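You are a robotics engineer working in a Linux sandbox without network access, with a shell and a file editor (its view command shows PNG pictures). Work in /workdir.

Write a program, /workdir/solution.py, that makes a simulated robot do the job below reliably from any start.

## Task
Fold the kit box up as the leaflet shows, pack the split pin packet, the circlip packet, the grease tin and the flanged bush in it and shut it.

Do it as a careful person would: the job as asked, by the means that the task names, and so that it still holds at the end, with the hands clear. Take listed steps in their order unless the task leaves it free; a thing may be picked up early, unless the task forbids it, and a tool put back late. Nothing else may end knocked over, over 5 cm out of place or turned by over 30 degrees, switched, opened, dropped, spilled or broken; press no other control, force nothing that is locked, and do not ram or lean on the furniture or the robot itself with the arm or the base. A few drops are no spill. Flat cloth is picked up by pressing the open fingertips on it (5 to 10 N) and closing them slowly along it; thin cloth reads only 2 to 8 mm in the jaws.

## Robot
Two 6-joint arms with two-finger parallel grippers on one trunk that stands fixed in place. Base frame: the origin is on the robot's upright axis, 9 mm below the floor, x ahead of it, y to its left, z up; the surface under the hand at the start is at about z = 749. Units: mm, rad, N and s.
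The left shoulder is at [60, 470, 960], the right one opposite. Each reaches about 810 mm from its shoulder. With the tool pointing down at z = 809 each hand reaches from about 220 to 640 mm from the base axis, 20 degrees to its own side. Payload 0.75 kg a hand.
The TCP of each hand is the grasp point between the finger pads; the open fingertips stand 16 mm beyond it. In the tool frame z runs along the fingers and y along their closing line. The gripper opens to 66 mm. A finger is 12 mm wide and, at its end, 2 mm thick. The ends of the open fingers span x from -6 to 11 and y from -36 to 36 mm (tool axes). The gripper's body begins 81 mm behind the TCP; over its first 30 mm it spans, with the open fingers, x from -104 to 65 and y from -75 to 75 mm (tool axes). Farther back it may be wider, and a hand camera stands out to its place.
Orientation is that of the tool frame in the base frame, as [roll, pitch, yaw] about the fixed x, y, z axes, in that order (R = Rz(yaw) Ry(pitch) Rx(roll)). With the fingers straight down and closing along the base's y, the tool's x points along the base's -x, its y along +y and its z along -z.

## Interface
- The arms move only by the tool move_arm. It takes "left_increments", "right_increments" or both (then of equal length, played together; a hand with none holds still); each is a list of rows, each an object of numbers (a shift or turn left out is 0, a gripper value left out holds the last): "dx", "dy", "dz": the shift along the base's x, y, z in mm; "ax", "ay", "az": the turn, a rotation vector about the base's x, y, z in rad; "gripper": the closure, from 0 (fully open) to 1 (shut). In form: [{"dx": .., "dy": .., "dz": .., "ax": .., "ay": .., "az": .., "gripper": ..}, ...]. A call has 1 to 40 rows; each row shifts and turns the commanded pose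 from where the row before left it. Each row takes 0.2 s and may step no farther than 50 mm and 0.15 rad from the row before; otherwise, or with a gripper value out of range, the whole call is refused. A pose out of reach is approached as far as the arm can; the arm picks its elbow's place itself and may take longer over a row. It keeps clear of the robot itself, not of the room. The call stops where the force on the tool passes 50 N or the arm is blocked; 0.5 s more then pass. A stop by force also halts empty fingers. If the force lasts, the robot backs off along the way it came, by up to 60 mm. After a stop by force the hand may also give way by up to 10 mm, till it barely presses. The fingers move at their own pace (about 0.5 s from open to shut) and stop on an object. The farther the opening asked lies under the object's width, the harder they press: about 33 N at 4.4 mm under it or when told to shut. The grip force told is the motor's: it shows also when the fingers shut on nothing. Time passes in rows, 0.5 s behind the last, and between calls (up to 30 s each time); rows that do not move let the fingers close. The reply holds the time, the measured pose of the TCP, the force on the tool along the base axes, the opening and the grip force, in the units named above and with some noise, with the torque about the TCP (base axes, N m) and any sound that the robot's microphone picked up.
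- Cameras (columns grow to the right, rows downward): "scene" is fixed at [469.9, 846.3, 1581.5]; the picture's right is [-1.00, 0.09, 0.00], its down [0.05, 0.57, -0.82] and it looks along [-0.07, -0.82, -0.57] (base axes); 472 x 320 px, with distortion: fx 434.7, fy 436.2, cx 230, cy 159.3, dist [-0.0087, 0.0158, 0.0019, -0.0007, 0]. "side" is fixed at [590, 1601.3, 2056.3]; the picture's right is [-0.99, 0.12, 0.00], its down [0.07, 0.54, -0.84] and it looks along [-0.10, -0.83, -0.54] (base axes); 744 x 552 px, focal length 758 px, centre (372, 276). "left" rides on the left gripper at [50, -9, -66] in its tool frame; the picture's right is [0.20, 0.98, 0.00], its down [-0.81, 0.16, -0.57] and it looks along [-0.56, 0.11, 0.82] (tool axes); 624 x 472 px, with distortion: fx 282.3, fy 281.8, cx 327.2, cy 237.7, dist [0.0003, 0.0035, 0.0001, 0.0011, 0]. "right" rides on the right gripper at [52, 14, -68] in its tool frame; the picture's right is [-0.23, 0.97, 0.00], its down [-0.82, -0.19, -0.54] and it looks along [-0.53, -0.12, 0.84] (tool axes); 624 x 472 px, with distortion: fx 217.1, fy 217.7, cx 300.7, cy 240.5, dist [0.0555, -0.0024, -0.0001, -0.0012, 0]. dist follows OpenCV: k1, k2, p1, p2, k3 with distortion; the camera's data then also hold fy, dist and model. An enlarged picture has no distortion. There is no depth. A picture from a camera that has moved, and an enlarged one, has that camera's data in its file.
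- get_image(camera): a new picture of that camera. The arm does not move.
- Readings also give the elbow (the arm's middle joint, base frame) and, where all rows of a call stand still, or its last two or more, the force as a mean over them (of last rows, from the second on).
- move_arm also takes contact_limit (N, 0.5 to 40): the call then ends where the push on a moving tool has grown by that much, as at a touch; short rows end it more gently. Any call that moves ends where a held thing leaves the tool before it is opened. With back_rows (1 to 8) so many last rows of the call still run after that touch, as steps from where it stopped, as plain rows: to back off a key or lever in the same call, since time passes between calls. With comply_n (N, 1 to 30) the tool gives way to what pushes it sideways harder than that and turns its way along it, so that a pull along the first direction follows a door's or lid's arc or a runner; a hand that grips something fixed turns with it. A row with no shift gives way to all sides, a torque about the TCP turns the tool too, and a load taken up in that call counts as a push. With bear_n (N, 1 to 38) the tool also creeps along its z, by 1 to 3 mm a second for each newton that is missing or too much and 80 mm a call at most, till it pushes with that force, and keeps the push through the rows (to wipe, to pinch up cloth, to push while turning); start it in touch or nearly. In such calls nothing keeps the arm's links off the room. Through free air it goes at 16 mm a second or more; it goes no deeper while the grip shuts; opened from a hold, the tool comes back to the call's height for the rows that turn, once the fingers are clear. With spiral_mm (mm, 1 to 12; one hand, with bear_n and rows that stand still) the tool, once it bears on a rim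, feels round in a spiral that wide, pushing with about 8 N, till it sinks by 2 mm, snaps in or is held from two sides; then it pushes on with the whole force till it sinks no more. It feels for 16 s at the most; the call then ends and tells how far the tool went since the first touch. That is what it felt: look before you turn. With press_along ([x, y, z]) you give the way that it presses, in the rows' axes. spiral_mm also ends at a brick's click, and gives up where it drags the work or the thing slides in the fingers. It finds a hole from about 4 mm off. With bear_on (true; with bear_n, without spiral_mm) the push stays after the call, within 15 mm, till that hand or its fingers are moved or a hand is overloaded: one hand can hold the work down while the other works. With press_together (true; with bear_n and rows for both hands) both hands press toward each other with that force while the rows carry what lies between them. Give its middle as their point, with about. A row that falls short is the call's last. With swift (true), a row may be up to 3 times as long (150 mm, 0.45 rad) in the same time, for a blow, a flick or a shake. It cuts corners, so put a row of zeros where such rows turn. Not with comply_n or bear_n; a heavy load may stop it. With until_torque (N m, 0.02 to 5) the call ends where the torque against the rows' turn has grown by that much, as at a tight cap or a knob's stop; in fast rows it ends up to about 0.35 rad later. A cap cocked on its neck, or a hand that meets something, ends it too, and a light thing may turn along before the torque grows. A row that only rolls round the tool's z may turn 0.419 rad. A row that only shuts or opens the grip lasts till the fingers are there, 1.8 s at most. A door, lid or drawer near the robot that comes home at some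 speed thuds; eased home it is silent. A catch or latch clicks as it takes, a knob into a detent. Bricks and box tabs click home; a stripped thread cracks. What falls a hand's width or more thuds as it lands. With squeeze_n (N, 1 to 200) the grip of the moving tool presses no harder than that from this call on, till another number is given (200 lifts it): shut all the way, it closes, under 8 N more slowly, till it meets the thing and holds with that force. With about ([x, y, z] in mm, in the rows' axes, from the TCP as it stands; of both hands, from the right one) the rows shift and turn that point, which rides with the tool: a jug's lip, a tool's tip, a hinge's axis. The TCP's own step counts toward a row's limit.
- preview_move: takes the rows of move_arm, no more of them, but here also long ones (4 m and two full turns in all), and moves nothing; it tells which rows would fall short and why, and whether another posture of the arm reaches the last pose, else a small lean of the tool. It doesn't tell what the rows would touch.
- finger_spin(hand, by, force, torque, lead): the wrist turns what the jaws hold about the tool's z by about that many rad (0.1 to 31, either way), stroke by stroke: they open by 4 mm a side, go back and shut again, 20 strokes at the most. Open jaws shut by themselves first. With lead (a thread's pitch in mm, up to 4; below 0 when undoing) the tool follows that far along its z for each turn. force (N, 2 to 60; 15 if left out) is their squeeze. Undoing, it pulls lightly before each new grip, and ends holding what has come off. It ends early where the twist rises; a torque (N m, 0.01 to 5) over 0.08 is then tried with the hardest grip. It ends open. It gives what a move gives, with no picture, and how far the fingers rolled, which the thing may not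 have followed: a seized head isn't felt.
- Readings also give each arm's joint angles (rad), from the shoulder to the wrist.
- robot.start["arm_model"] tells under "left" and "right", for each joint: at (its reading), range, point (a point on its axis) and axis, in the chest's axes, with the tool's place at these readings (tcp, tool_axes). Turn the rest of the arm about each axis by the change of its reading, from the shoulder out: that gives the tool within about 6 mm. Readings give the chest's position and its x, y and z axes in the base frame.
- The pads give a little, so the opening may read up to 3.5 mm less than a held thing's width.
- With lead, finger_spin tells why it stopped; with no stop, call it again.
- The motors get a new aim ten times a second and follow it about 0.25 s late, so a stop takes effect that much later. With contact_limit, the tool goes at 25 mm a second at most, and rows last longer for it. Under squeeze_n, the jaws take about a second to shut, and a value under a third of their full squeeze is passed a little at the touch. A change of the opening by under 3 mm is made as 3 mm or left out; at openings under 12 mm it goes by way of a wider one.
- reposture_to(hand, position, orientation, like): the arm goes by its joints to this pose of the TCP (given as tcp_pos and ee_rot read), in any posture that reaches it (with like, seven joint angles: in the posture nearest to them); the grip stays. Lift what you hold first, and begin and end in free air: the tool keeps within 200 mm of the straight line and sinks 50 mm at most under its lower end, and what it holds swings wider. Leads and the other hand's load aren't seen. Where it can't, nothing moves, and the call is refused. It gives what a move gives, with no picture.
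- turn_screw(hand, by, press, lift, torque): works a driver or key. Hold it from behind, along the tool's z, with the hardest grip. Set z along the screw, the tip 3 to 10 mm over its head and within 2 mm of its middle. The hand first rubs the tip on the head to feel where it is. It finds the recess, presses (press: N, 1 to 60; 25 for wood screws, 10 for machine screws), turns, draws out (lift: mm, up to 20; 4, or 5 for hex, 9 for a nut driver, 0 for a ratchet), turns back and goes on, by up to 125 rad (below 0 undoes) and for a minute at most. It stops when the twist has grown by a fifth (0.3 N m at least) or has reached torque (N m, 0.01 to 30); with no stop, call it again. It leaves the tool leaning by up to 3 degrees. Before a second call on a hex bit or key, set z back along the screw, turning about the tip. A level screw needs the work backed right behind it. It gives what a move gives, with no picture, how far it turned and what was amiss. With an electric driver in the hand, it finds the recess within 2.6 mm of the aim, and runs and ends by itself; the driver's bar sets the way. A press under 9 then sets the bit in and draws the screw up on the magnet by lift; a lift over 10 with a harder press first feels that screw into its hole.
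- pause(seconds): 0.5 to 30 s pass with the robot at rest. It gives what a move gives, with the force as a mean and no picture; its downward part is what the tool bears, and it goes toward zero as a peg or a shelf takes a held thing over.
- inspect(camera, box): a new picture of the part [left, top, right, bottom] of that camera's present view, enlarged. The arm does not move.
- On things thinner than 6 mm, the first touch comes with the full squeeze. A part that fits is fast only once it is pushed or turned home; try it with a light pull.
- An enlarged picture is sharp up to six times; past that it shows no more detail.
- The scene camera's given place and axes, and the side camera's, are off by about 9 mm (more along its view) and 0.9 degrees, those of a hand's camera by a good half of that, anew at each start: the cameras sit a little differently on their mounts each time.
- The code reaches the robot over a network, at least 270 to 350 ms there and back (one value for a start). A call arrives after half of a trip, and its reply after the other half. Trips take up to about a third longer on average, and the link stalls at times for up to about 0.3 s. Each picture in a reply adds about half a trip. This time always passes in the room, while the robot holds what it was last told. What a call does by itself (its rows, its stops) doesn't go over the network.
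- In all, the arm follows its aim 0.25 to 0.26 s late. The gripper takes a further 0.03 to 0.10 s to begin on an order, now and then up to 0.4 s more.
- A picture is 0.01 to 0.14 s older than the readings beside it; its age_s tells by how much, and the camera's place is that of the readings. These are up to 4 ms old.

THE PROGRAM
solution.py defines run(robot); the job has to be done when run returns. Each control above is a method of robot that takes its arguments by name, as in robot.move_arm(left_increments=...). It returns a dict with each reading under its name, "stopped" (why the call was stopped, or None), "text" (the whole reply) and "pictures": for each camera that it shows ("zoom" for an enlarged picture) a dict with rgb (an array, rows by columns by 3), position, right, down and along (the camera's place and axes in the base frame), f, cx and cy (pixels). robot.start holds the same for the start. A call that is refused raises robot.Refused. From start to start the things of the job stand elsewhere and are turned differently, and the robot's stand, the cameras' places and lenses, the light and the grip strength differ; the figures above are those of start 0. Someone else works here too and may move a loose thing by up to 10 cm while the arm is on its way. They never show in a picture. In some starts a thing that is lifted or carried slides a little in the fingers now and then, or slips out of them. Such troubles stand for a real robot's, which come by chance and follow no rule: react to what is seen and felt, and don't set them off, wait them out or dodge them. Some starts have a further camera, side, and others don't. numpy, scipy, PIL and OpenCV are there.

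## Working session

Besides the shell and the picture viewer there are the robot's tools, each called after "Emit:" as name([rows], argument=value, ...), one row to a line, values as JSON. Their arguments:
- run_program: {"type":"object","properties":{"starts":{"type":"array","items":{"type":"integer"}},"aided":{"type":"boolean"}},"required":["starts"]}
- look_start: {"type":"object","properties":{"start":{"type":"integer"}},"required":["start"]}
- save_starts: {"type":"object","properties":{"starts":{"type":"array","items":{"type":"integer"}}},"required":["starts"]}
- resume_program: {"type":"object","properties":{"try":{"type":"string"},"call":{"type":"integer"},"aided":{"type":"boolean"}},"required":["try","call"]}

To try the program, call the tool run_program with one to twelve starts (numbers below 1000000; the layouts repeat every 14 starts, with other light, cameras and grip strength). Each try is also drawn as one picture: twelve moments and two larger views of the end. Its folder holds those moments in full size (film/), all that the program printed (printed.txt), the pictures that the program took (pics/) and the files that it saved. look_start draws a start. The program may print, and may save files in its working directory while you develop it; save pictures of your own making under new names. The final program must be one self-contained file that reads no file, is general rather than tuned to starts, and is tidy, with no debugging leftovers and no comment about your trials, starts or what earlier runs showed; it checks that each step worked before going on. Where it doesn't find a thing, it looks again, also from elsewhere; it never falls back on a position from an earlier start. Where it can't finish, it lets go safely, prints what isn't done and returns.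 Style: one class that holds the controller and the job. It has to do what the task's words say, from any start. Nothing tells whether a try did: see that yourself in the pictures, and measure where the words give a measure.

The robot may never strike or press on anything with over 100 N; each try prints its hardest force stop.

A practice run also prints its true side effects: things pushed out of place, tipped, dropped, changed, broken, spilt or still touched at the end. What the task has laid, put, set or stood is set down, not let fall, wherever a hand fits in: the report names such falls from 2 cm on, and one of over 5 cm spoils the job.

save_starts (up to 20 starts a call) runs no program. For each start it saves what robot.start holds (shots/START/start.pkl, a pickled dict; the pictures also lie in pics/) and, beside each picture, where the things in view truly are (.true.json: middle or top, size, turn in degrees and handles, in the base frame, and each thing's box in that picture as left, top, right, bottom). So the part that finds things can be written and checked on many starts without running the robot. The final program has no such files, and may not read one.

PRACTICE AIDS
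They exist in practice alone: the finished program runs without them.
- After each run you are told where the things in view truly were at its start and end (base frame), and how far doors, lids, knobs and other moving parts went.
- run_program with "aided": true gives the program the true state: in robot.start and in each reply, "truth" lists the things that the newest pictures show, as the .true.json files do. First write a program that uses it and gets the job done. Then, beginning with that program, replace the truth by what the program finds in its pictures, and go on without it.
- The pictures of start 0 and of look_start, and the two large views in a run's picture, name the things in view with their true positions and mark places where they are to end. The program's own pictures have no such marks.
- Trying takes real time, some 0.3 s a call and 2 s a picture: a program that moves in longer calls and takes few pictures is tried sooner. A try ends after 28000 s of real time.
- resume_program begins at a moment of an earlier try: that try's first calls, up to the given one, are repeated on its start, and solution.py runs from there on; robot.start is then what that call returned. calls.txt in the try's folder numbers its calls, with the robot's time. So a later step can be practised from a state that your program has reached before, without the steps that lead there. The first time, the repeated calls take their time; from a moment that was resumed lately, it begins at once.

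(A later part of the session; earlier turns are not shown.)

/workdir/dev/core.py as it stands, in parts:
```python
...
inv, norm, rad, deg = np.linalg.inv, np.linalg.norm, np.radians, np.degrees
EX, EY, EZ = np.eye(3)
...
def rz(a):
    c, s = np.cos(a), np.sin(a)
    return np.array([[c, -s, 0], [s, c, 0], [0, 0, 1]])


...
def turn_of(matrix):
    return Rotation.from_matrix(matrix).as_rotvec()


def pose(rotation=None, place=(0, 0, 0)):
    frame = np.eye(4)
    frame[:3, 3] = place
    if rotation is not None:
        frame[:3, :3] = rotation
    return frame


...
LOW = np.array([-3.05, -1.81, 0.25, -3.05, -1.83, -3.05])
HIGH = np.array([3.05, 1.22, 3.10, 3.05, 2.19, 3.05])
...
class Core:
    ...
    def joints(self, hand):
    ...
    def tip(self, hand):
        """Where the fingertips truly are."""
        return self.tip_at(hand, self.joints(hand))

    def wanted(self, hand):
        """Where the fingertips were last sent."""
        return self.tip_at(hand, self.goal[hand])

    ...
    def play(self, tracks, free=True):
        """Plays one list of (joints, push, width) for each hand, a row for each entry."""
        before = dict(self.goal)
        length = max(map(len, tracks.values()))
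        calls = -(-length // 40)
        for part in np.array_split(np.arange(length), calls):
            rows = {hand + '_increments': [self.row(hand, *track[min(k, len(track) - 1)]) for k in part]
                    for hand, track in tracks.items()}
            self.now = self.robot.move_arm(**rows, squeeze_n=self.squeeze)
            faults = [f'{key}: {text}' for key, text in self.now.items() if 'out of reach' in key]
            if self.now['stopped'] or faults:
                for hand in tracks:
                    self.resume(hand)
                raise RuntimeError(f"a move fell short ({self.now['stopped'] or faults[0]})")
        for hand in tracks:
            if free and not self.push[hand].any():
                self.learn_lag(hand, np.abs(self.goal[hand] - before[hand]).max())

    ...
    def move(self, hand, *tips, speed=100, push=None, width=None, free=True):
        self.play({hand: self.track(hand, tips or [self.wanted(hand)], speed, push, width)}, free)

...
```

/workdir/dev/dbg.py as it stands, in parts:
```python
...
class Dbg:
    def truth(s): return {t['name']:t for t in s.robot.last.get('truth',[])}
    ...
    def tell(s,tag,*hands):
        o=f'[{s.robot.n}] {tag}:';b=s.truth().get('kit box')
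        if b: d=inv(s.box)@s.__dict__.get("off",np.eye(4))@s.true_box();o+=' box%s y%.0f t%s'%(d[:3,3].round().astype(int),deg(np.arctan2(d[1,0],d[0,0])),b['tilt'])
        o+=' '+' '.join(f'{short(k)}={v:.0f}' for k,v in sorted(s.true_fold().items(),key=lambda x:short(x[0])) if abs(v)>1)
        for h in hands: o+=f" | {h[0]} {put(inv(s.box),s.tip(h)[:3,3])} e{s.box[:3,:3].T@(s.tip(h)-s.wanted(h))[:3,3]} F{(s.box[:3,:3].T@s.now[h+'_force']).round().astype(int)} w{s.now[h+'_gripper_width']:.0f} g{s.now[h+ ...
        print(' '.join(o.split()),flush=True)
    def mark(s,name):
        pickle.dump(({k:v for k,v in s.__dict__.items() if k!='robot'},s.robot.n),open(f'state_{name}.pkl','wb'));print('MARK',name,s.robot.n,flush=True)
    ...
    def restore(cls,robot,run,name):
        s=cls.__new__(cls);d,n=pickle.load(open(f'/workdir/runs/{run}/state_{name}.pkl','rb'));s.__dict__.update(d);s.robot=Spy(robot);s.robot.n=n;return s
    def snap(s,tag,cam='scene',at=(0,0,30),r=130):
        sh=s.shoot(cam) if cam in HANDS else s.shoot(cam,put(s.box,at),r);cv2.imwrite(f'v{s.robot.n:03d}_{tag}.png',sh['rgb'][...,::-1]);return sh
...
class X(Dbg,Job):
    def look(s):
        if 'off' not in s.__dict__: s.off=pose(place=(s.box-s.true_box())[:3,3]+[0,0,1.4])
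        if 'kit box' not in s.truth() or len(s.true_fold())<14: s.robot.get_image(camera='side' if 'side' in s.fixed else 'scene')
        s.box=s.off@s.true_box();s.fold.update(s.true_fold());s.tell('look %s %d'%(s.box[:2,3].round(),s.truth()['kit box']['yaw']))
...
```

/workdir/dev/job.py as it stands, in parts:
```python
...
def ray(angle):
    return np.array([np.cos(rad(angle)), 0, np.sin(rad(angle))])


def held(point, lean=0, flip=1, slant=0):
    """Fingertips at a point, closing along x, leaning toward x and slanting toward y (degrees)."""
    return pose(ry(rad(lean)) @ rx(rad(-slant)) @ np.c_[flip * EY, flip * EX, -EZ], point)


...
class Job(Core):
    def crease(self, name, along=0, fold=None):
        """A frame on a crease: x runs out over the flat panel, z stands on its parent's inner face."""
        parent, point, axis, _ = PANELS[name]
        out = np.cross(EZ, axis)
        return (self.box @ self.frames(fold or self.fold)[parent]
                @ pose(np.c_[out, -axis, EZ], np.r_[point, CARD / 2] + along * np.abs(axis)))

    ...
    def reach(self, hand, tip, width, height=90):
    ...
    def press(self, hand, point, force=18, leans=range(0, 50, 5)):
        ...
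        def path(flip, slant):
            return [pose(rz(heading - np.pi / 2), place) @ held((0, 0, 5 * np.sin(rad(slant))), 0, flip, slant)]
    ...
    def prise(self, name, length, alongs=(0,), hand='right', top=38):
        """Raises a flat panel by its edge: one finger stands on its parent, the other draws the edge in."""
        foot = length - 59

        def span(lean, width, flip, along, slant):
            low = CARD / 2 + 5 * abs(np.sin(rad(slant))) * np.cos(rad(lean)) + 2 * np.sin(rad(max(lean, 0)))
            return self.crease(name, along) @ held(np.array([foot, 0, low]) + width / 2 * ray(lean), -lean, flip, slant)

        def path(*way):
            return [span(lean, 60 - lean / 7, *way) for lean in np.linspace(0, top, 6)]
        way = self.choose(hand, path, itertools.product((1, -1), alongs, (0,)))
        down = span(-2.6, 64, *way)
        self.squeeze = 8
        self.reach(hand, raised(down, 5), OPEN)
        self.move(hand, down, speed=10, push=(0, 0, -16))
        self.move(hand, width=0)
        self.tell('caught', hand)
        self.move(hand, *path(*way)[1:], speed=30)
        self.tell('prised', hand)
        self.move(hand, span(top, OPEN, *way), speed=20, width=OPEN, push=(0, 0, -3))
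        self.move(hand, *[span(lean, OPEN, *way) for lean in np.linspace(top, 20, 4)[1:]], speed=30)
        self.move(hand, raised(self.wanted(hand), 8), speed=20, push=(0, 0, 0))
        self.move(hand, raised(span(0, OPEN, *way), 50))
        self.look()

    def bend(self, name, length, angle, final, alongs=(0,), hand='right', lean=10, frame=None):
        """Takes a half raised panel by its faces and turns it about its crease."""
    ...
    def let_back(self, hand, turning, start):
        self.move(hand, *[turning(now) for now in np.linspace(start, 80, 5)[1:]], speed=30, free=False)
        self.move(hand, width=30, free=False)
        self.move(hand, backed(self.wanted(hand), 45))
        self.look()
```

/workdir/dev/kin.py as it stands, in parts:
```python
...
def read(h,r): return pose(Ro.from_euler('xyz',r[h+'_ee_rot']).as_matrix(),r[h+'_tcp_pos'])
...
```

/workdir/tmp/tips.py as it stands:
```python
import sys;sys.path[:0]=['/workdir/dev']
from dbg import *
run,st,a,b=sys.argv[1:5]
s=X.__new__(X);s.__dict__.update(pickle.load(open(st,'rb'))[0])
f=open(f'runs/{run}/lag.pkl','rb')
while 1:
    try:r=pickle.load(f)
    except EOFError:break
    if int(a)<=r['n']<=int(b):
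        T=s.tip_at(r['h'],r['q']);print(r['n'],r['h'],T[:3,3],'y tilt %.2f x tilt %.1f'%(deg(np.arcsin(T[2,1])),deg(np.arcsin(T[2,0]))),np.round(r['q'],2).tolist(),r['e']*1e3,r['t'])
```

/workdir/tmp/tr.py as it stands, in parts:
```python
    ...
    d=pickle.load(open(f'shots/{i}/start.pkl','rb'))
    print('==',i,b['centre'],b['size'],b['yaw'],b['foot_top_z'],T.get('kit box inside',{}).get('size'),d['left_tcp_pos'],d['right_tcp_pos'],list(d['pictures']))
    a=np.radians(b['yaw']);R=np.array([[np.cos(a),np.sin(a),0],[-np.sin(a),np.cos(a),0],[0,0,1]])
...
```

```bash
cd /workdir && python3 tmp/tips.py 025_start2 runs/013_start2/state_held.pkl 80 91 | cut -c1-30,56-150; cat > solution.py <<'E'
import sys;sys.path[:0]=['/workdir/dev']
from dbg import *
@guarded
def run(robot):
    s=X.restore(robot,'026_start2','placed')
    P=np.array([430,-130,830]);h0=np.arctan2(*(s.shoulder[R]-P)[1::-1])
    import core;core.LOW[3:]-=9;core.HIGH[3:]+=9
    for off in (0,4,12):
        F=pose(rz(h0+rad(off)),P);s.reach(R,F@held((0,0,0),0,-1),66)
        for a in (20,30,40,50,60,30,0):
            t=s.now['t'];s.move(R,F@held((0,0,0),a,-1),speed=30,free=False);d=inv(s.wanted(R))@s.tip(R)
            print(off,a,d[:3,3],deg(turn_of(d[:3,:3])),s.joints(R)[3:],s.goal[R][3:],round(s.now['t']-t,1))
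E
```

```text
80 right [ 273.9 -249.7  838.2 [0.79, 0.08, 2.23, -0.0, 0.86, 1.6] [ 3.6  9.9  5.9 -7.7 -0.1  6.8] [-0.2  0.9  0.7 -0.1  0.  
81 right [ 409.7 -160.8  838.5[0.71, 0.52, 1.51, 0.03, 1.13, 0.04] [ -6.9 -15.3   8.9  16.4  -2.  -15.4] [-0.2  0.3  0.9 -0.1
82 right [ 411.6 -161.5  756.5 [0.71, 0.67, 1.56, 0.03, 0.93, 0.03] [ -7.4 -14.6  -6.4  16.8   0.9 -19.9] [-0.1 -0.3 -0.4 -0.
83 right [ 411.6 -161.4  756.4 [0.71, 0.67, 1.56, 0.02, 0.93, 0.04] [ -8.5 -14.4  -0.4  18.   -2.8 -20.3] [ 0.4 -0.3  0.1  0.
84 right [ 410.6 -161.5  756.4[0.71, 0.67, 1.56, 0.02, 0.94, 0.04] [ -7.6  -8.8   2.   16.7  -0.7 -20. ] [0.  0.1 0.1 0.  0. 
85 right [ 410.9 -161.1  750.4[0.72, 0.69, 1.56, 0.01, 0.92, 0.05] [ -4.6 -21.8  -8.5   8.1   2.3  -7.7] [ 0.3 -5.6 -2.5  0.1
86 right [ 421.6 -214.4  750.5 [0.61, 0.62, 1.68, 0.02, 0.86, -0.08] [ 14.    0.8 -13.7  15.3   3.5 -14.4] [ 1.1 -2.6 -2.4  0
87 right [ 424.6 -221.8  753.9[0.59, 0.62, 1.68, 0.01, 0.87, -0.08] [ -0.6  16.1  -5.    7.    4.9 -14.6] [-0.3  0.9  0.1 -0.
88 right [ 426.  -220.6  844.8[0.59, 0.44, 1.63, 0.01, 1.1, -0.08] [-0.3 15.4  3.7  6.9  2.3 -5.2] [0.  0.6 0.5 0.  0.1 0. ]
90 right [475.1 -89.9 839.2] y.87, 0.96, 0.75, -0.33, 1.55, -1.43] [ -2.8  10.2 -47.9   9.5  44.   -6.2] [-0.2  0.8  1.4  0.1
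91 right [476.7 -88.8 757.1] y.87, 1.07, 0.82, -0.34, 1.38, -1.37] [ -2.4   3.2 -49.4  10.1  37.9 -15.2] [ 0.4 -1.1 -0.6  0. 
```

Emit:
resume_program(try="026_start2", call=90, aided=true)

```text
start 2: the program ran to its end; ended at 185 s after 6 calls; force stops 0; side effects: none; picture: runs/027_start2/film.png
truly, at the start (base frame, mm): kit box middle [290.0, -85.0, 749.0], turned -145.0 degrees; split pin packet middle [535.0, 150.0, 761.0], turned 52.0 degrees; kit box inside top [291.0, -86.0, 751.0], turned -145.0 degrees; circlip packet middle [494.0, 91.0, 761.0], turned -48.0 degrees; grease tin middle [477.0, 223.0, 760.0], turned 92.0 degrees; flanged bush middle [405.0, 114.0, 760.0], turned 146.0 degrees; kit box back wall middle [345.0, -164.0, 749.0], turned to -0.0 degrees (shut 90.0, open 0.0); kit box left side middle [393.0, -12.0, 749.0], turned to 0.0 degrees (shut 90.0, open 0.0); kit box left back ear middle [448.0, -91.0, 749.0], turned to 0.0 degrees (shut 90.0, open 0.0); kit box front wall middle [234.0, -6.0, 749.0], turned to -0.0 degrees (shut 90.0, open 0.0); kit box left front ear middle [337.0, 67.0, 749.0], turned to -0.0 degrees (shut 90.0, open 0.0); kit box wall top middle [218.0, 17.0, 749.0], turned to -0.0 degrees (shut 90.0, open 0.0); kit box lid middle [397.0, -238.0, 749.0], turned to -0.0 degrees (shut 90.0, open 0.0); kit box right side middle [186.0, -157.0, 749.0], turned to 0.0 degrees (shut 90.0, open 0.0); kit box right back ear middle [242.0, -236.0, 749.0], turned to 0.0 degrees (shut 90.0, open 0.0); kit box left lid wing middle [494.0, -174.0, 749.0], turned to 0.0 degrees (shut 90.0, open 0.0)
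truly, at the end (base frame, mm): kit box middle [388.0, -181.0, 749.0], turned -133.0 degrees; split pin packet middle [535.0, 150.0, 761.0], turned 52.0 degrees; kit box inside top [389.0, -182.0, 751.0], turned -133.0 degrees; circlip packet middle [494.0, 91.0, 761.0], turned -48.0 degrees; grease tin middle [477.0, 223.0, 760.0], turned 92.0 degrees; flanged bush middle [405.0, 114.0, 760.0], turned 146.0 degrees; kit box left side middle [474.0, -89.0, 749.0], turned to 0.0 degrees (shut 90.0, open 0.0); kit box front wall middle [317.0, -115.0, 749.0], turned to -0.0 degrees (shut 90.0, open 0.0); kit box back wall middle [459.0, -246.0, 749.0], turned to 0.0 degrees (shut 90.0, open 0.0); kit box left front ear middle [402.0, -22.0, 749.0], turned to 0.0 degrees (shut 90.0, open 0.0); kit box left back ear middle [544.0, -154.0, 749.0], turned to 0.0 degrees (shut 90.0, open 0.0); kit box wall top middle [297.0, -96.0, 749.0], turned to 0.0 degrees (shut 90.0, open 0.0); kit box inner wall middle [277.0, -78.0, 749.0], turned to 0.0 degrees (shut 90.0, open 0.0); kit box right side middle [302.0, -273.0, 749.0], turned to 0.0 degrees (shut 90.0, open 0.0); kit box lid middle [525.0, -308.0, 749.0], turned to -0.0 degrees (shut 90.0, open 0.0); kit box right front ear middle [231.0, -207.0, 749.0], turned to 0.0 degrees (shut 90.0, open 0.0)
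truly, parts that move: kit box back wall turns from 90 (shut) to 0 (open) degrees: -0 at the start, -0 to -0 on the way, 0 at the end; kit box left side turns from 90 (shut) to 0 (open) degrees: 0 at the start, 0 to 0 on the way, 0 at the end; kit box left back ear turns from 90 (shut) to 0 (open) degrees: 0 at the start, 0 to 0 on the way, 0 at the end; kit box front wall turns from 90 (shut) to 0 (open) degrees: -0 at the start, -0 to -0 on the way, -0 at the end; kit box left front ear turns from 90 (shut) to 0 (open) degrees: -0 at the start, -0 to -0 on the way, 0 at the end; kit box wall top turns from 90 (shut) to 0 (open) degrees: -0 at the start, -0 to -0 on the way, 0 at the end; kit box lid turns from 90 (shut) to 0 (open) degrees: -0 at the start, -0 to -0 on the way, -0 at the end; kit box right side turns from 90 (shut) to 0 (open) degrees: 0 at the start, 0 to 0 on the way, 0 at the end
0 20 [0.4 0.2 1.3] [ 0.1 -0.7  0.5] [-0.   0.6  1.7] [0.  0.6 1.6] 2.1
0 30 [0.7 0.2 1. ] [ 0.1 -0.6  0.2] [-0.   0.4  1.7] [0.  0.4 1.6] 1.6
0 40 [2.1 0.6 1.8] [ 0.1 -0.4  0.6] [-0.1  0.1  1.8] [0.2 0.1 1.4] 1.7
ERROR RuntimeError("a move fell short (right hand out of reach, approached as far as the arm can: row 2 (row 2: the arm can't take that pose from this posture; short by 12.0 mm and 0.035 rad))") [('run', 11), ('move', 284), ('play', 42), ('play', 249)]
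```

```bash
cd /workdir && python3 - <<'E'
s=open('dev/core.py').read()
s=s.replace("if free and not self.push[hand].any():","if free and norm(self.push[hand]) < .01:")
open('dev/core.py','w').write(s)
s=open('dev/job.py').read()
s=s.replace("alongs, (0,)))","alongs, range(-20, 21, 10)))").replace("""        self.tell('caught', hand)
""","""        self.tell('caught', hand)
        self.move(hand);self.tell('caught', hand);self.snap('a',hand)
        self.move(hand,span(3,60,*way),speed=10);self.tell('3', hand)
""").replace("""        self.move(hand, width=0)
        self.tell('caught'""","""        self.tell('down', hand);self.move(hand, width=0)
        self.tell('caught'""")
open('dev/job.py','w').write(s)
E
cat > solution.py <<'E'
import sys;sys.path[:0]=['/workdir/dev']
from dbg import *
@guarded
def run(robot):
    s=X.restore(robot,'026_start2','placed')
    for k in (-1,1):
        n=('side',k);s.prise(n,49.2);t=s.bend(n,49.2,s.fold[n],138);s.let_back(R,t,138)
    s.mark('sides')
    n=('wing',1);s.prise(n,40.8,(14,));t=s.bend(n,40.8,s.fold[n],140,(14,));s.mark('wing')
E
```

```text
(no output)
```

Emit:
resume_program(try="026_start2", call=90, aided=true)

```text
start 2: the program ran to its end; ended at 344 s after 69 calls; force stops 0; side effects: kit box right dust is still touched; picture: runs/028_start2/film.png
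truly, at the start (base frame, mm): kit box middle [290.0, -85.0, 749.0], turned -145.0 degrees; split pin packet middle [535.0, 150.0, 761.0], turned 52.0 degrees; kit box inside top [291.0, -86.0, 751.0], turned -145.0 degrees; circlip packet middle [494.0, 91.0, 761.0], turned -48.0 degrees; grease tin middle [477.0, 223.0, 760.0], turned 92.0 degrees; flanged bush middle [405.0, 114.0, 760.0], turned 146.0 degrees; kit box back wall middle [345.0, -164.0, 749.0], turned to -0.0 degrees (shut 90.0, open 0.0); kit box left side middle [393.0, -12.0, 749.0], turned to 0.0 degrees (shut 90.0, open 0.0); kit box left back ear middle [448.0, -91.0, 749.0], turned to 0.0 degrees (shut 90.0, open 0.0); kit box front wall middle [234.0, -6.0, 749.0], turned to -0.0 degrees (shut 90.0, open 0.0); kit box left front ear middle [337.0, 67.0, 749.0], turned to -0.0 degrees (shut 90.0, open 0.0); kit box wall top middle [218.0, 17.0, 749.0], turned to -0.0 degrees (shut 90.0, open 0.0); kit box lid middle [397.0, -238.0, 749.0], turned to -0.0 degrees (shut 90.0, open 0.0); kit box right side middle [186.0, -157.0, 749.0], turned to 0.0 degrees (shut 90.0, open 0.0); kit box right back ear middle [242.0, -236.0, 749.0], turned to 0.0 degrees (shut 90.0, open 0.0); kit box left lid wing middle [494.0, -174.0, 749.0], turned to 0.0 degrees (shut 90.0, open 0.0)
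truly, at the end (base frame, mm): kit box middle [378.0, -197.0, 749.0], turned -133.0 degrees; split pin packet middle [535.0, 150.0, 761.0], turned 52.0 degrees; kit box inside top [380.0, -199.0, 751.0], turned -133.0 degrees; circlip packet middle [494.0, 91.0, 761.0], turned -48.0 degrees; grease tin middle [477.0, 223.0, 760.0], turned 92.0 degrees; flanged bush middle [405.0, 114.0, 760.0], turned 146.0 degrees; kit box right lid wing middle [462.0, -387.0, 762.0], turned to 137.6 degrees (shut 90.0, open 0.0); kit box lid middle [516.0, -324.0, 749.0], turned to 0.0 degrees (shut 90.0, open 0.0); kit box lid flap middle [580.0, -383.0, 749.0], turned to 0.3 degrees (shut 90.0, open 0.0); kit box right back ear middle [374.0, -343.0, 772.0], turned to -1.3 degrees (shut 90.0, open 0.0); kit box back wall middle [449.0, -263.0, 749.0], turned to -0.0 degrees (shut 90.0, open 0.0); kit box left lid wing middle [597.0, -241.0, 749.0], turned to 0.3 degrees (shut 90.0, open 0.0); kit box leaflet middle [565.0, -568.0, 880.0], turned -135.0 degrees; kit box right side middle [304.0, -278.0, 773.0], turned to 70.5 degrees (shut 90.0, open 0.0); kit box left back ear middle [529.0, -174.0, 766.0], turned to 0.0 degrees (shut 90.0, open 0.0); kit box left side middle [459.0, -110.0, 766.0], turned to 44.0 degrees (shut 90.0, open 0.0)
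truly, parts that move: kit box back wall turns from 90 (shut) to 0 (open) degrees: -0 at the start, -0.2 to 0.1 on the way, -0 at the end; kit box left side turns from 90 (shut) to 0 (open) degrees: 0 at the start, 0 to 86.1 on the way, 44 at the end; kit box left back ear turns from 90 (shut) to 0 (open) degrees: 0 at the start, 0 to 0 on the way, 0 at the end; kit box front wall turns from 90 (shut) to 0 (open) degrees: -0 at the start, -0 to 0.1 on the way, 0.1 at the end; kit box left front ear turns from 90 (shut) to 0 (open) degrees: -0 at the start, -0 to -0 on the way, 0 at the end; kit box wall top turns from 90 (shut) to 0 (open) degrees: -0 at the start, -0 to -0 on the way, -0 at the end; kit box lid turns from 90 (shut) to 0 (open) degrees: -0 at the start, -0.5 to 0.1 on the way, 0 at the end; kit box right side turns from 90 (shut) to 0 (open) degrees: 0 at the start, 0 to 136.4 on the way, 70.5 at the end
1.9 -0.2] F[-3 1 17] w57 g6
[95] caught: box[-5 -1 0] y-0 t0 | r [-125.7 -1.9 3.1] e[-2. -1.9 -0.2] F[-3 0 17] w57 g7
[97] 3: box[-3 0 0] y-0 t0 Ls=6 | r [-123.9 -2.6 5.8] e[-2.2 -2.6 -0.6] F[-9 1 14] w56 g9
[98] prised: box[-2 -1 0] y-0 t0 Ls=18 | r [-104.8 -5. 8.2] e[ 8.4 -5. -14.2] F[ 2 -1 4] w9 g0
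[103] look [ 389. -187.] -131: box[0 0 0] y-0 t0 Ls=17
  choose right (-1, 0, 20) limits 0
[109] pinched: box[21 -1 0] y-1 t0 Ls=51 | r [-106.7 0.7 32.9] e[ 0.8 0.7 -5.6] F[-7 0 0] w6 g20
[110] bent: box[22 -1 0] y-1 t0 Ls=86 | r [-81.6 -0.6 43.9] e[-7.9 -0.6 17.3] F[ 3 0 24] w9 g32
[114] look [ 374. -203.] -132: box[0 0 0] y0 t0 Ls=45
  choose right (-1, 0, 0) wrist 20
[121] down: box[0 0 0] y0 t0 Ls=45 | r [123.6 -0.2 1.9] e[-0.1 -0.2 0.3] F[ 1 -1 23] w66 g0
[122] caught: box[ 2 -1 0] y0 t0 Ls=45 | r [123.9 -0.3 1.7] e[ 0.3 -0.3 0.1] F[ 4 -1 23] w59 g7
[123] caught: box[ 2 -1 0] y0 t0 Ls=45 | r [123.8 -0.3 1.7] e[ 0.2 -0.3 0.1] F[ 5 -1 23] w59 g7
[125] 3: box[ 2 -1 0] y0 t0 Ls=45 Rs=7 | r [123.6 -0.2 4.6] e[ 1.9 -0.2 -0. ] F[ 7 0 20] w58 g6
[126] prised: box[ 2 -1 0] y0 t0 Ls=45 Rs=49 | r [115.4 0. 20.5] e[ 2.2 0. -0.5] F[11 -1 24] w54 g9
[131] look [ 374. -202.] -132: box[0 0 0] y0 t0 Ls=44 Rs=20
  choose right (1, 0, 20) limits 20
[134] pinched: box[-3 2 1] y-1 t0 Ls=44 Rs=79 | r [105.3 0.7 37.1] e[-1.8 0.7 0.9] F[ 2 -1 1] w2 g32
[135] bent: box[-4 2 0] y0 t0 Ls=44 Rbe=-1 Rfe=-1 Rs=136 | r [72.7 0.9 25.9] e[-2.7 0.9 0.9] F[ 2 -1 2] w2 g32
[139] look [ 376. -201.] -132: box[0 0 0] y0 t0 Ls=44 Rbe=-1 Rfe=-1 Rs=71
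MARK sides 139
  choose right (1, 14, 0) limits 22
[144] down: box[0 0 0] y0 t0 Rbe=-1 Rfe=-1 Rs=71 | r [112.3 199.2 1.2] e[ 1.5 -1.8 -0.2] F[ 4 -2 20] w65 g0
[145] caught: box[0 0 0] y0 t0 Rbe=-1 Rfe=-1 Rs=71 | r [109.4 199.2 1.3] e[-1.4 -1.8 -0.1] F[-1 1 18] w58 g9
[146] caught: box[0 0 0] y0 t0 Rbe=-1 Rfe=-1 Rs=71 | r [109.4 199.2 1.3] e[-1.4 -1.8 -0.1] F[-1 0 18] w58 g8
[148] 3: box[0 0 0] y0 t0 Rbe=-1 Rfe=-1 Rs=71 Rw=8 | r [109.1 199.1 4.1] e[ 0.3 -1.9 -0.5] F[ 5 -3 17] w58 g8
[149] prised: box[0 0 0] y0 t0 Ls=44 Rbe=-1 Rs=71 Rw=57 | r [ 99.9 199.5 18.5] e[-0.4 -1.5 -2.4] F[10 -4 22] w51 g8
[154] look [ 379. -199.] -132: box[0 0 0] y0 t0 Rbe=-1 Rfe=-1 Rs=71 Rw=25
  choose right (-1, 14, -10) limits 10
[158] pinched: box[-3 0 1] y0 t0 Rbe=-1 Rfe=-1 Rs=70 Rw=78 | r [100.8 200.6 28.4] e[-0.3 -0.4 0.6] F[ 2 -2 1] w2 g32
[159] bent: box[-6 0 0] y-1 t0 Ls=44 Rbe=-1 Rs=70 Rw=137 | r [ 74.1 200.5 19.5] e[-2.6 -0.5 0.9] F[ 3 -2 2] w2 g32
MARK wing 159
```

```bash
cd /workdir && python3 - <<'E'
s=open('dev/job.py').read()
s=s.replace("""        self.move(hand);self.tell('caught', hand);self.snap('a',hand)
        self.move(hand,span(3,60,*way),speed=10);self.tell('3', hand)
""","").replace("self.tell('down', hand);","")
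open('dev/job.py','w').write(s)
E
cat > solution.py <<'E'
import sys;sys.path[:0]=['/workdir/dev']
from dbg import *
@guarded
def run(robot):
    s=X.restore(robot,'028_start2','wing');n=('wing',1)
    F=s.crease(n,14)
    s.press(L,(-45,-20),18)
    def g(a,r,t,w): return F@held(r*ray(a)-(w-3)/2*ray(-t),t,-1,0)
    s.move(R,g(140,24,-40,12),g(140,24,-20,22),g(140,24,8,34),speed=20,width=(12,22,34),free=False);s.tell('un',R)
    for f,t in ((0,0),(-10,0),(-10,25),(-30,0)):
        s.move(R,g(150,24,8,34),g(165,24,8,34),speed=20,push=(0,0,f),free=False)
        if t:s.robot.pause(seconds=t)
        s.tell(165,R)
        s.move(R,g(150,24,8,40),g(120,24,8,66),g(90,24,8,66),g(60,30,8,66),speed=20,width=(40,66),push=(0,0,0));s.tell('up')
        s.move(R,g(90,24,8,66),g(120,24,8,50),g(135,24,8,34),speed=20,width=(66,50,34),free=False)
E
```

```text
(no output)
```

Emit:
resume_program(try="028_start2", call=159, aided=true)

```text
start 2: the program ran to its end; ended at 419 s after 19 calls; force stops 0; side effects: kit box is still touched; kit box right dust is still touched; picture: runs/029_start2/film.png
truly, at the start (base frame, mm): kit box middle [290.0, -85.0, 749.0], turned -145.0 degrees; split pin packet middle [535.0, 150.0, 761.0], turned 52.0 degrees; kit box inside top [291.0, -86.0, 751.0], turned -145.0 degrees; circlip packet middle [494.0, 91.0, 761.0], turned -48.0 degrees; grease tin middle [477.0, 223.0, 760.0], turned 92.0 degrees; flanged bush middle [405.0, 114.0, 760.0], turned 146.0 degrees; kit box back wall middle [345.0, -164.0, 749.0], turned to -0.0 degrees (shut 90.0, open 0.0); kit box left side middle [393.0, -12.0, 749.0], turned to 0.0 degrees (shut 90.0, open 0.0); kit box left back ear middle [448.0, -91.0, 749.0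], turned to 0.0 degrees (shut 90.0, open 0.0); kit box front wall middle [234.0, -6.0, 749.0], turned to -0.0 degrees (shut 90.0, open 0.0); kit box left front ear middle [337.0, 67.0, 749.0], turned to -0.0 degrees (shut 90.0, open 0.0); kit box wall top middle [218.0, 17.0, 749.0], turned to -0.0 degrees (shut 90.0, open 0.0); kit box lid middle [397.0, -238.0, 749.0], turned to -0.0 degrees (shut 90.0, open 0.0); kit box right side middle [186.0, -157.0, 749.0], turned to 0.0 degrees (shut 90.0, open 0.0); kit box right back ear middle [242.0, -236.0, 749.0], turned to 0.0 degrees (shut 90.0, open 0.0); kit box left lid wing middle [494.0, -174.0, 749.0], turned to 0.0 degrees (shut 90.0, open 0.0)
truly, at the end (base frame, mm): kit box middle [379.0, -197.0, 749.0], turned -132.0 degrees; split pin packet middle [535.0, 150.0, 761.0], turned 52.0 degrees; kit box inside top [380.0, -198.0, 751.0], turned -132.0 degrees; circlip packet middle [494.0, 91.0, 761.0], turned -48.0 degrees; grease tin middle [477.0, 223.0, 760.0], turned 92.0 degrees; flanged bush middle [405.0, 114.0, 760.0], turned 146.0 degrees; kit box right lid wing middle [461.0, -389.0, 764.0], turned to 125.5 degrees (shut 90.0, open 0.0); kit box front wall middle [307.0, -132.0, 749.0], turned to 0.1 degrees (shut 90.0, open 0.0); kit box left side middle [459.0, -109.0, 766.0], turned to 44.0 degrees (shut 90.0, open 0.0); kit box lid middle [517.0, -323.0, 749.0], turned to -0.0 degrees (shut 90.0, open 0.0); kit box left front ear middle [387.0, -44.0, 766.0], turned to -0.0 degrees (shut 90.0, open 0.0); kit box wall top middle [287.0, -114.0, 749.0], turned to -0.0 degrees (shut 90.0, open 0.0); kit box lid flap middle [581.0, -382.0, 749.0], turned to 0.3 degrees (shut 90.0, open 0.0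); kit box right back ear middle [375.0, -343.0, 772.0], turned to -1.2 degrees (shut 90.0, open 0.0); kit box inner wall middle [267.0, -95.0, 749.0], turned to -0.0 degrees (shut 90.0, open 0.0); kit box back wall middle [450.0, -262.0, 749.0], turned to -0.0 degrees (shut 90.0, open 0.0)
truly, parts that move: kit box back wall turns from 90 (shut) to 0 (open) degrees: -0 at the start, -0.2 to 0.1 on the way, -0 at the end; kit box left side turns from 90 (shut) to 0 (open) degrees: 0 at the start, 0 to 86.1 on the way, 44 at the end; kit box left back ear turns from 90 (shut) to 0 (open) degrees: 0 at the start, 0 to 0 on the way, 0 at the end; kit box front wall turns from 90 (shut) to 0 (open) degrees: -0 at the start, -0 to 0.1 on the way, 0.1 at the end; kit box left front ear turns from 90 (shut) to 0 (open) degrees: -0 at the start, -0 to -0 on the way, -0 at the end; kit box wall top turns from 90 (shut) to 0 (open) degrees: -0 at the start, -0 to -0 on the way, -0 at the end; kit box lid turns from 90 (shut) to 0 (open) degrees: -0 at the start, -0.5 to 0.1 on the way, -0 at the end; kit box right side turns from 90 (shut) to 0 (open) degrees: 0 at the start, 0 to 136.4 on the way, 70.5 at the end
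  choose left (1, 45) wrist 8
[165] un: box[-6 0 0] y0 t0 Ls=44 Rbe=-1 Rw=132 | r [ 62.3 201.4 21.2] e[-1. 0.4 2.1] F[-1 1 2] w35 g2
[166] 165: box[-6 0 0] y0 t0 Ls=44 Rbe=-1 Rw=159 | r [ 55.6 201.3 13. ] e[-2.8 0.3 3.2] F[ 3 -3 5] w34 g0
[167] up: box[-6 0 0] y0 t0 Ls=44 Rbe=-1 Rw=88
[169] 165: box[-6 1 0] y0 t0 Ls=44 Rbe=-1 Rw=167 | r [ 58.6 201.1 9.1] e[ 0.2 0.1 -0.8] F[0 0 8] w34 g0
[170] up: box[-6 1 0] y0 t0 Ls=44 Rbe=-1 Rw=92
[173] 165: box[-6 1 0] y0 t0 Ls=44 Rbe=-1 Rw=167 | r [ 59.1 201.4 9.3] e[ 0.6 0.4 -0.6] F[0 0 8] w34 g0
[174] up: box[-6 1 0] y0 t0 Ls=44 Rbe=-1 Rw=100
[176] 165: box[-6 1 0] y0 t0 Ls=44 Rbe=-1 Rw=172 | r [ 64.9 200. 6.1] e[ 6.5 -1. -3.7] F[ 3 -2 28] w33 g0
[177] up: box[-6 0 0] y0 t0 Ls=44 Rbe=-1 Rw=102
```

```bash
cd /workdir && python3 - <<'E'
s=open('solution.py').read()
a=s.index("    for f,t")
s=s[:a]+'''    for t in (0,10,30,90,240):
        for k in range(-(-t//30)):s.robot.pause(seconds=min(t,30))
        s.tell(t)
        s.move(R,g(120,24,8,66),g(90,24,8,66),g(50,30,8,66),speed=30,width=(40,66),push=(0,0,0));s.tell('up')
        if t==240: s.robot.pause(seconds=30);s.robot.pause(seconds=30);s.tell('rest');break
        s.move(R,g(90,24,8,66),g(120,24,8,50),g(140,24,8,34),speed=30,width=(66,50,34),free=False)
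'''
open('solution.py','w').write(s)
E
```

```text
(no output)
```

Emit:
resume_program(try="028_start2", call=159, aided=true)

```text
start 2: the program ran to its end; ended at 826 s after 29 calls; force stops 0; side effects: kit box is still touched; picture: runs/030_start2/film.png
truly, at the start (base frame, mm): kit box middle [290.0, -85.0, 749.0], turned -145.0 degrees; split pin packet middle [535.0, 150.0, 761.0], turned 52.0 degrees; kit box inside top [291.0, -86.0, 751.0], turned -145.0 degrees; circlip packet middle [494.0, 91.0, 761.0], turned -48.0 degrees; grease tin middle [477.0, 223.0, 760.0], turned 92.0 degrees; flanged bush middle [405.0, 114.0, 760.0], turned 146.0 degrees; kit box back wall middle [345.0, -164.0, 749.0], turned to -0.0 degrees (shut 90.0, open 0.0); kit box left side middle [393.0, -12.0, 749.0], turned to 0.0 degrees (shut 90.0, open 0.0); kit box left back ear middle [448.0, -91.0, 749.0], turned to 0.0 degrees (shut 90.0, open 0.0); kit box front wall middle [234.0, -6.0, 749.0], turned to -0.0 degrees (shut 90.0, open 0.0); kit box left front ear middle [337.0, 67.0, 749.0], turned to -0.0 degrees (shut 90.0, open 0.0); kit box wall top middle [218.0, 17.0, 749.0], turned to -0.0 degrees (shut 90.0, open 0.0); kit box lid middle [397.0, -238.0, 749.0], turned to -0.0 degrees (shut 90.0, open 0.0); kit box right side middle [186.0, -157.0, 749.0], turned to 0.0 degrees (shut 90.0, open 0.0); kit box right back ear middle [242.0, -236.0, 749.0], turned to 0.0 degrees (shut 90.0, open 0.0); kit box left lid wing middle [494.0, -174.0, 749.0], turned to 0.0 degrees (shut 90.0, open 0.0)
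truly, at the end (base frame, mm): kit box middle [382.0, -197.0, 749.0], turned -131.0 degrees; split pin packet middle [535.0, 150.0, 761.0], turned 52.0 degrees; kit box inside top [383.0, -198.0, 751.0], turned -131.0 degrees; circlip packet middle [494.0, 91.0, 761.0], turned -48.0 degrees; grease tin middle [477.0, 223.0, 760.0], turned 92.0 degrees; flanged bush middle [405.0, 114.0, 760.0], turned 146.0 degrees; kit box right lid wing middle [460.0, -396.0, 768.0], turned to 81.7 degrees (shut 90.0, open 0.0); kit box front wall middle [309.0, -134.0, 749.0], turned to 0.0 degrees (shut 90.0, open 0.0); kit box left side middle [459.0, -106.0, 766.0], turned to 43.9 degrees (shut 90.0, open 0.0); kit box left front ear middle [386.0, -43.0, 766.0], turned to -0.0 degrees (shut 90.0, open 0.0); kit box wall top middle [288.0, -115.0, 749.0], turned to -0.0 degrees (shut 90.0, open 0.0); kit box right back ear middle [382.0, -343.0, 772.0], turned to -1.1 degrees (shut 90.0, open 0.0); kit box lid middle [523.0, -319.0, 750.0], turned to -0.3 degrees (shut 90.0, open 0.0); kit box inner wall middle [267.0, -98.0, 749.0], turned to -0.0 degrees (shut 90.0, open 0.0); kit box lid flap middle [589.0, -375.0, 750.0], turned to -1.0 degrees (shut 90.0, open 0.0); kit box back wall middle [454.0, -259.0, 749.0], turned to 0.5 degrees (shut 90.0, open 0.0)
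truly, parts that move: kit box back wall turns from 90 (shut) to 0 (open) degrees: -0 at the start, -0 to 0.5 on the way, 0.5 at the end; kit box left side turns from 90 (shut) to 0 (open) degrees: 0 at the start, 0 to 44 on the way, 43.9 at the end; kit box left back ear turns from 90 (shut) to 0 (open) degrees: 0 at the start, 0 to 0 on the way, 0 at the end; kit box front wall turns from 90 (shut) to 0 (open) degrees: -0 at the start, -0 to 0.1 on the way, 0 at the end; kit box left front ear turns from 90 (shut) to 0 (open) degrees: -0 at the start, -0 to -0 on the way, -0 at the end; kit box wall top turns from 90 (shut) to 0 (open) degrees: -0 at the start, -0 to -0 on the way, -0 at the end; kit box lid turns from 90 (shut) to 0 (open) degrees: -0 at the start, -0.3 to 0.1 on the way, -0.3 at the end; kit box right side turns from 90 (shut) to 0 (open) degrees: 0 at the start, 0 to 70.5 on the way, 70.5 at the end
  choose left (1, 45) wrist 8
[164] un: box[-6 0 0] y-1 t0 Ls=44 Rbe=-1 Rw=132 | r [ 62.2 201.2 21.2] e[-1. 0.2 2.1] F[-1 2 2] w35 g1
[164] 0: box[-6 0 0] y-1 t0 Ls=44 Rbe=-1 Rw=132
[165] up: box[-6 0 0] y0 t0 Ls=44 Rbe=-1 Rw=82
[167] 10: box[-6 1 0] y0 t0 Ls=44 Rbe=-1 Rw=122
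[168] up: box[-6 1 0] y0 t0 Ls=44 Rbe=-1 Rw=82
[170] 30: box[-7 2 0] y0 t0 Ls=44 Rbe=-1 Rw=118
[171] up: box[-7 2 0] y1 t0 Ls=44 Rbe=-1 Rw=82
[175] 90: box[-7 2 0] y1 t0 Ls=44 Rbe=-1 Rw=110
[176] up: box[-8 3 0] y1 t0 Ls=44 Rbe=-1 Rw=82
[185] 240: box[-8 3 0] y1 t0 Ls=44 Rbe=-1 Rw=106
[186] up: box[-8 3 0] y1 t0 Ls=44 Rbe=-1 Rw=82 flap=-1
[188] rest: box[-8 3 0] y1 t0 Ls=44 Rbe=-1 Rw=82
```

```bash
cd /workdir
cat > solution.py <<'E'
import sys;sys.path[:0]=['/workdir/dev']
from dbg import *
@guarded
def run(robot):
    s=X.restore(robot,'026_start2','placed')
    P=np.array([430,-130,830]);h0=np.arctan2(*(s.shoulder[R]-P)[1::-1])
    F=pose(rz(h0),P);s.reach(R,F@held((0,0,0),25,-1),66);q=s.joints(R);print(q.round(2).tolist())
    def rows(off,n=12,d=.05):
        a=rz(q[0]+np.pi+rad(off))@EY*d;return [dict(ax=a[0],ay=a[1])]*n
    for off in (-30,-15,-8,-4,-2,0,2,4,8,15,30):
        print(off,robot.preview_move(right_increments=rows(off))['text'][:130].replace('\n',' '))
    for k in range(6):
        s.now=robot.move_arm(right_increments=rows(0,2));print(s.now['t'],s.now['right_tcp_pos'],s.now['right_joint angles'][4:],[k for k in s.now if 'reach' in k])
E
```

```text
(no output)
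```

Emit:
resume_program(try="026_start2", call=90, aided=true)

```text
start 2: the program ran to its end; ended at 193 s after 22 calls; force stops 0; side effects: none; picture: runs/031_start2/film.png
truly, at the start (base frame, mm): kit box middle [290.0, -85.0, 749.0], turned -145.0 degrees; split pin packet middle [535.0, 150.0, 761.0], turned 52.0 degrees; kit box inside top [291.0, -86.0, 751.0], turned -145.0 degrees; circlip packet middle [494.0, 91.0, 761.0], turned -48.0 degrees; grease tin middle [477.0, 223.0, 760.0], turned 92.0 degrees; flanged bush middle [405.0, 114.0, 760.0], turned 146.0 degrees; kit box back wall middle [345.0, -164.0, 749.0], turned to -0.0 degrees (shut 90.0, open 0.0); kit box left side middle [393.0, -12.0, 749.0], turned to 0.0 degrees (shut 90.0, open 0.0); kit box left back ear middle [448.0, -91.0, 749.0], turned to 0.0 degrees (shut 90.0, open 0.0); kit box front wall middle [234.0, -6.0, 749.0], turned to -0.0 degrees (shut 90.0, open 0.0); kit box left front ear middle [337.0, 67.0, 749.0], turned to -0.0 degrees (shut 90.0, open 0.0); kit box wall top middle [218.0, 17.0, 749.0], turned to -0.0 degrees (shut 90.0, open 0.0); kit box lid middle [397.0, -238.0, 749.0], turned to -0.0 degrees (shut 90.0, open 0.0); kit box right side middle [186.0, -157.0, 749.0], turned to 0.0 degrees (shut 90.0, open 0.0); kit box right back ear middle [242.0, -236.0, 749.0], turned to 0.0 degrees (shut 90.0, open 0.0); kit box left lid wing middle [494.0, -174.0, 749.0], turned to 0.0 degrees (shut 90.0, open 0.0)
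truly, at the end (base frame, mm): kit box middle [388.0, -181.0, 749.0], turned -133.0 degrees; split pin packet middle [535.0, 150.0, 761.0], turned 52.0 degrees; kit box inside top [389.0, -182.0, 751.0], turned -133.0 degrees; circlip packet middle [494.0, 91.0, 761.0], turned -48.0 degrees; grease tin middle [477.0, 223.0, 760.0], turned 92.0 degrees; flanged bush middle [405.0, 114.0, 760.0], turned 146.0 degrees; kit box left side middle [474.0, -89.0, 749.0], turned to 0.0 degrees (shut 90.0, open 0.0); kit box front wall middle [317.0, -115.0, 749.0], turned to -0.0 degrees (shut 90.0, open 0.0); kit box left front ear middle [402.0, -22.0, 749.0], turned to 0.0 degrees (shut 90.0, open 0.0); kit box back wall middle [459.0, -246.0, 749.0], turned to 0.0 degrees (shut 90.0, open 0.0); kit box left back ear middle [544.0, -154.0, 749.0], turned to 0.0 degrees (shut 90.0, open 0.0); kit box wall top middle [297.0, -96.0, 749.0], turned to 0.0 degrees (shut 90.0, open 0.0); kit box inner wall middle [277.0, -78.0, 749.0], turned to 0.0 degrees (shut 90.0, open 0.0); kit box right side middle [302.0, -273.0, 749.0], turned to 0.0 degrees (shut 90.0, open 0.0); kit box lid middle [525.0, -308.0, 749.0], turned to -0.0 degrees (shut 90.0, open 0.0); kit box left lid wing middle [606.0, -226.0, 749.0], turned to 0.0 degrees (shut 90.0, open 0.0)
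truly, parts that move: kit box back wall turns from 90 (shut) to 0 (open) degrees: -0 at the start, -0 to -0 on the way, 0 at the end; kit box left side turns from 90 (shut) to 0 (open) degrees: 0 at the start, 0 to 0 on the way, 0 at the end; kit box left back ear turns from 90 (shut) to 0 (open) degrees: 0 at the start, 0 to 0 on the way, 0 at the end; kit box front wall turns from 90 (shut) to 0 (open) degrees: -0 at the start, -0 to -0 on the way, -0 at the end; kit box left front ear turns from 90 (shut) to 0 (open) degrees: -0 at the start, -0 to -0 on the way, 0 at the end; kit box wall top turns from 90 (shut) to 0 (open) degrees: -0 at the start, -0 to -0 on the way, 0 at the end; kit box lid turns from 90 (shut) to 0 (open) degrees: -0 at the start, -0 to -0 on the way, -0 at the end; kit box right side turns from 90 (shut) to 0 (open) degrees: 0 at the start, 0 to 0 on the way, 0 at the end
[0.74, 0.41, 1.83, -0.02, 0.49, 1.65]
-30 right hand would fall short: row 8 (row 8: joint 6 at its end (1 is at the shoulder); short by 2.0 mm and 0.052 rad; another postu
-15 right hand would fall short: row 8 (row 8: joint 6 at its end (1 is at the shoulder); short by 2.0 mm and 0.07 rad; another postur
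-8 every row is in reach
-4 every row is in reach
-2 right hand would fall short: row 9, 10, 11, 12 (row 9: the arm can't take that pose from this posture; short by 0.0 mm and 0.052 r
0 every row is in reach
2 every row is in reach
4 every row is in reach
8 every row is in reach
15 every row is in reach
30 every row is in reach
186.3 [427.2, -138.9, 848.0] [-0.021, 0.34, 1.656] []
187.5 [427.4, -138.7, 848.5] [-0.009, 0.178, 1.642] []
188.8 [428.1, -139.1, 848.3] [-0.007, 0.019, 1.644] []
190.0 [428.6, -139.3, 850.7] [-0.01, -0.15, 1.641] []
191.2 [430.7, -138.5, 859.8] [0.005, -0.319, 1.632] []
192.5 [431.2, -138.4, 860.4] [0.009, -0.49, 1.625] []
```

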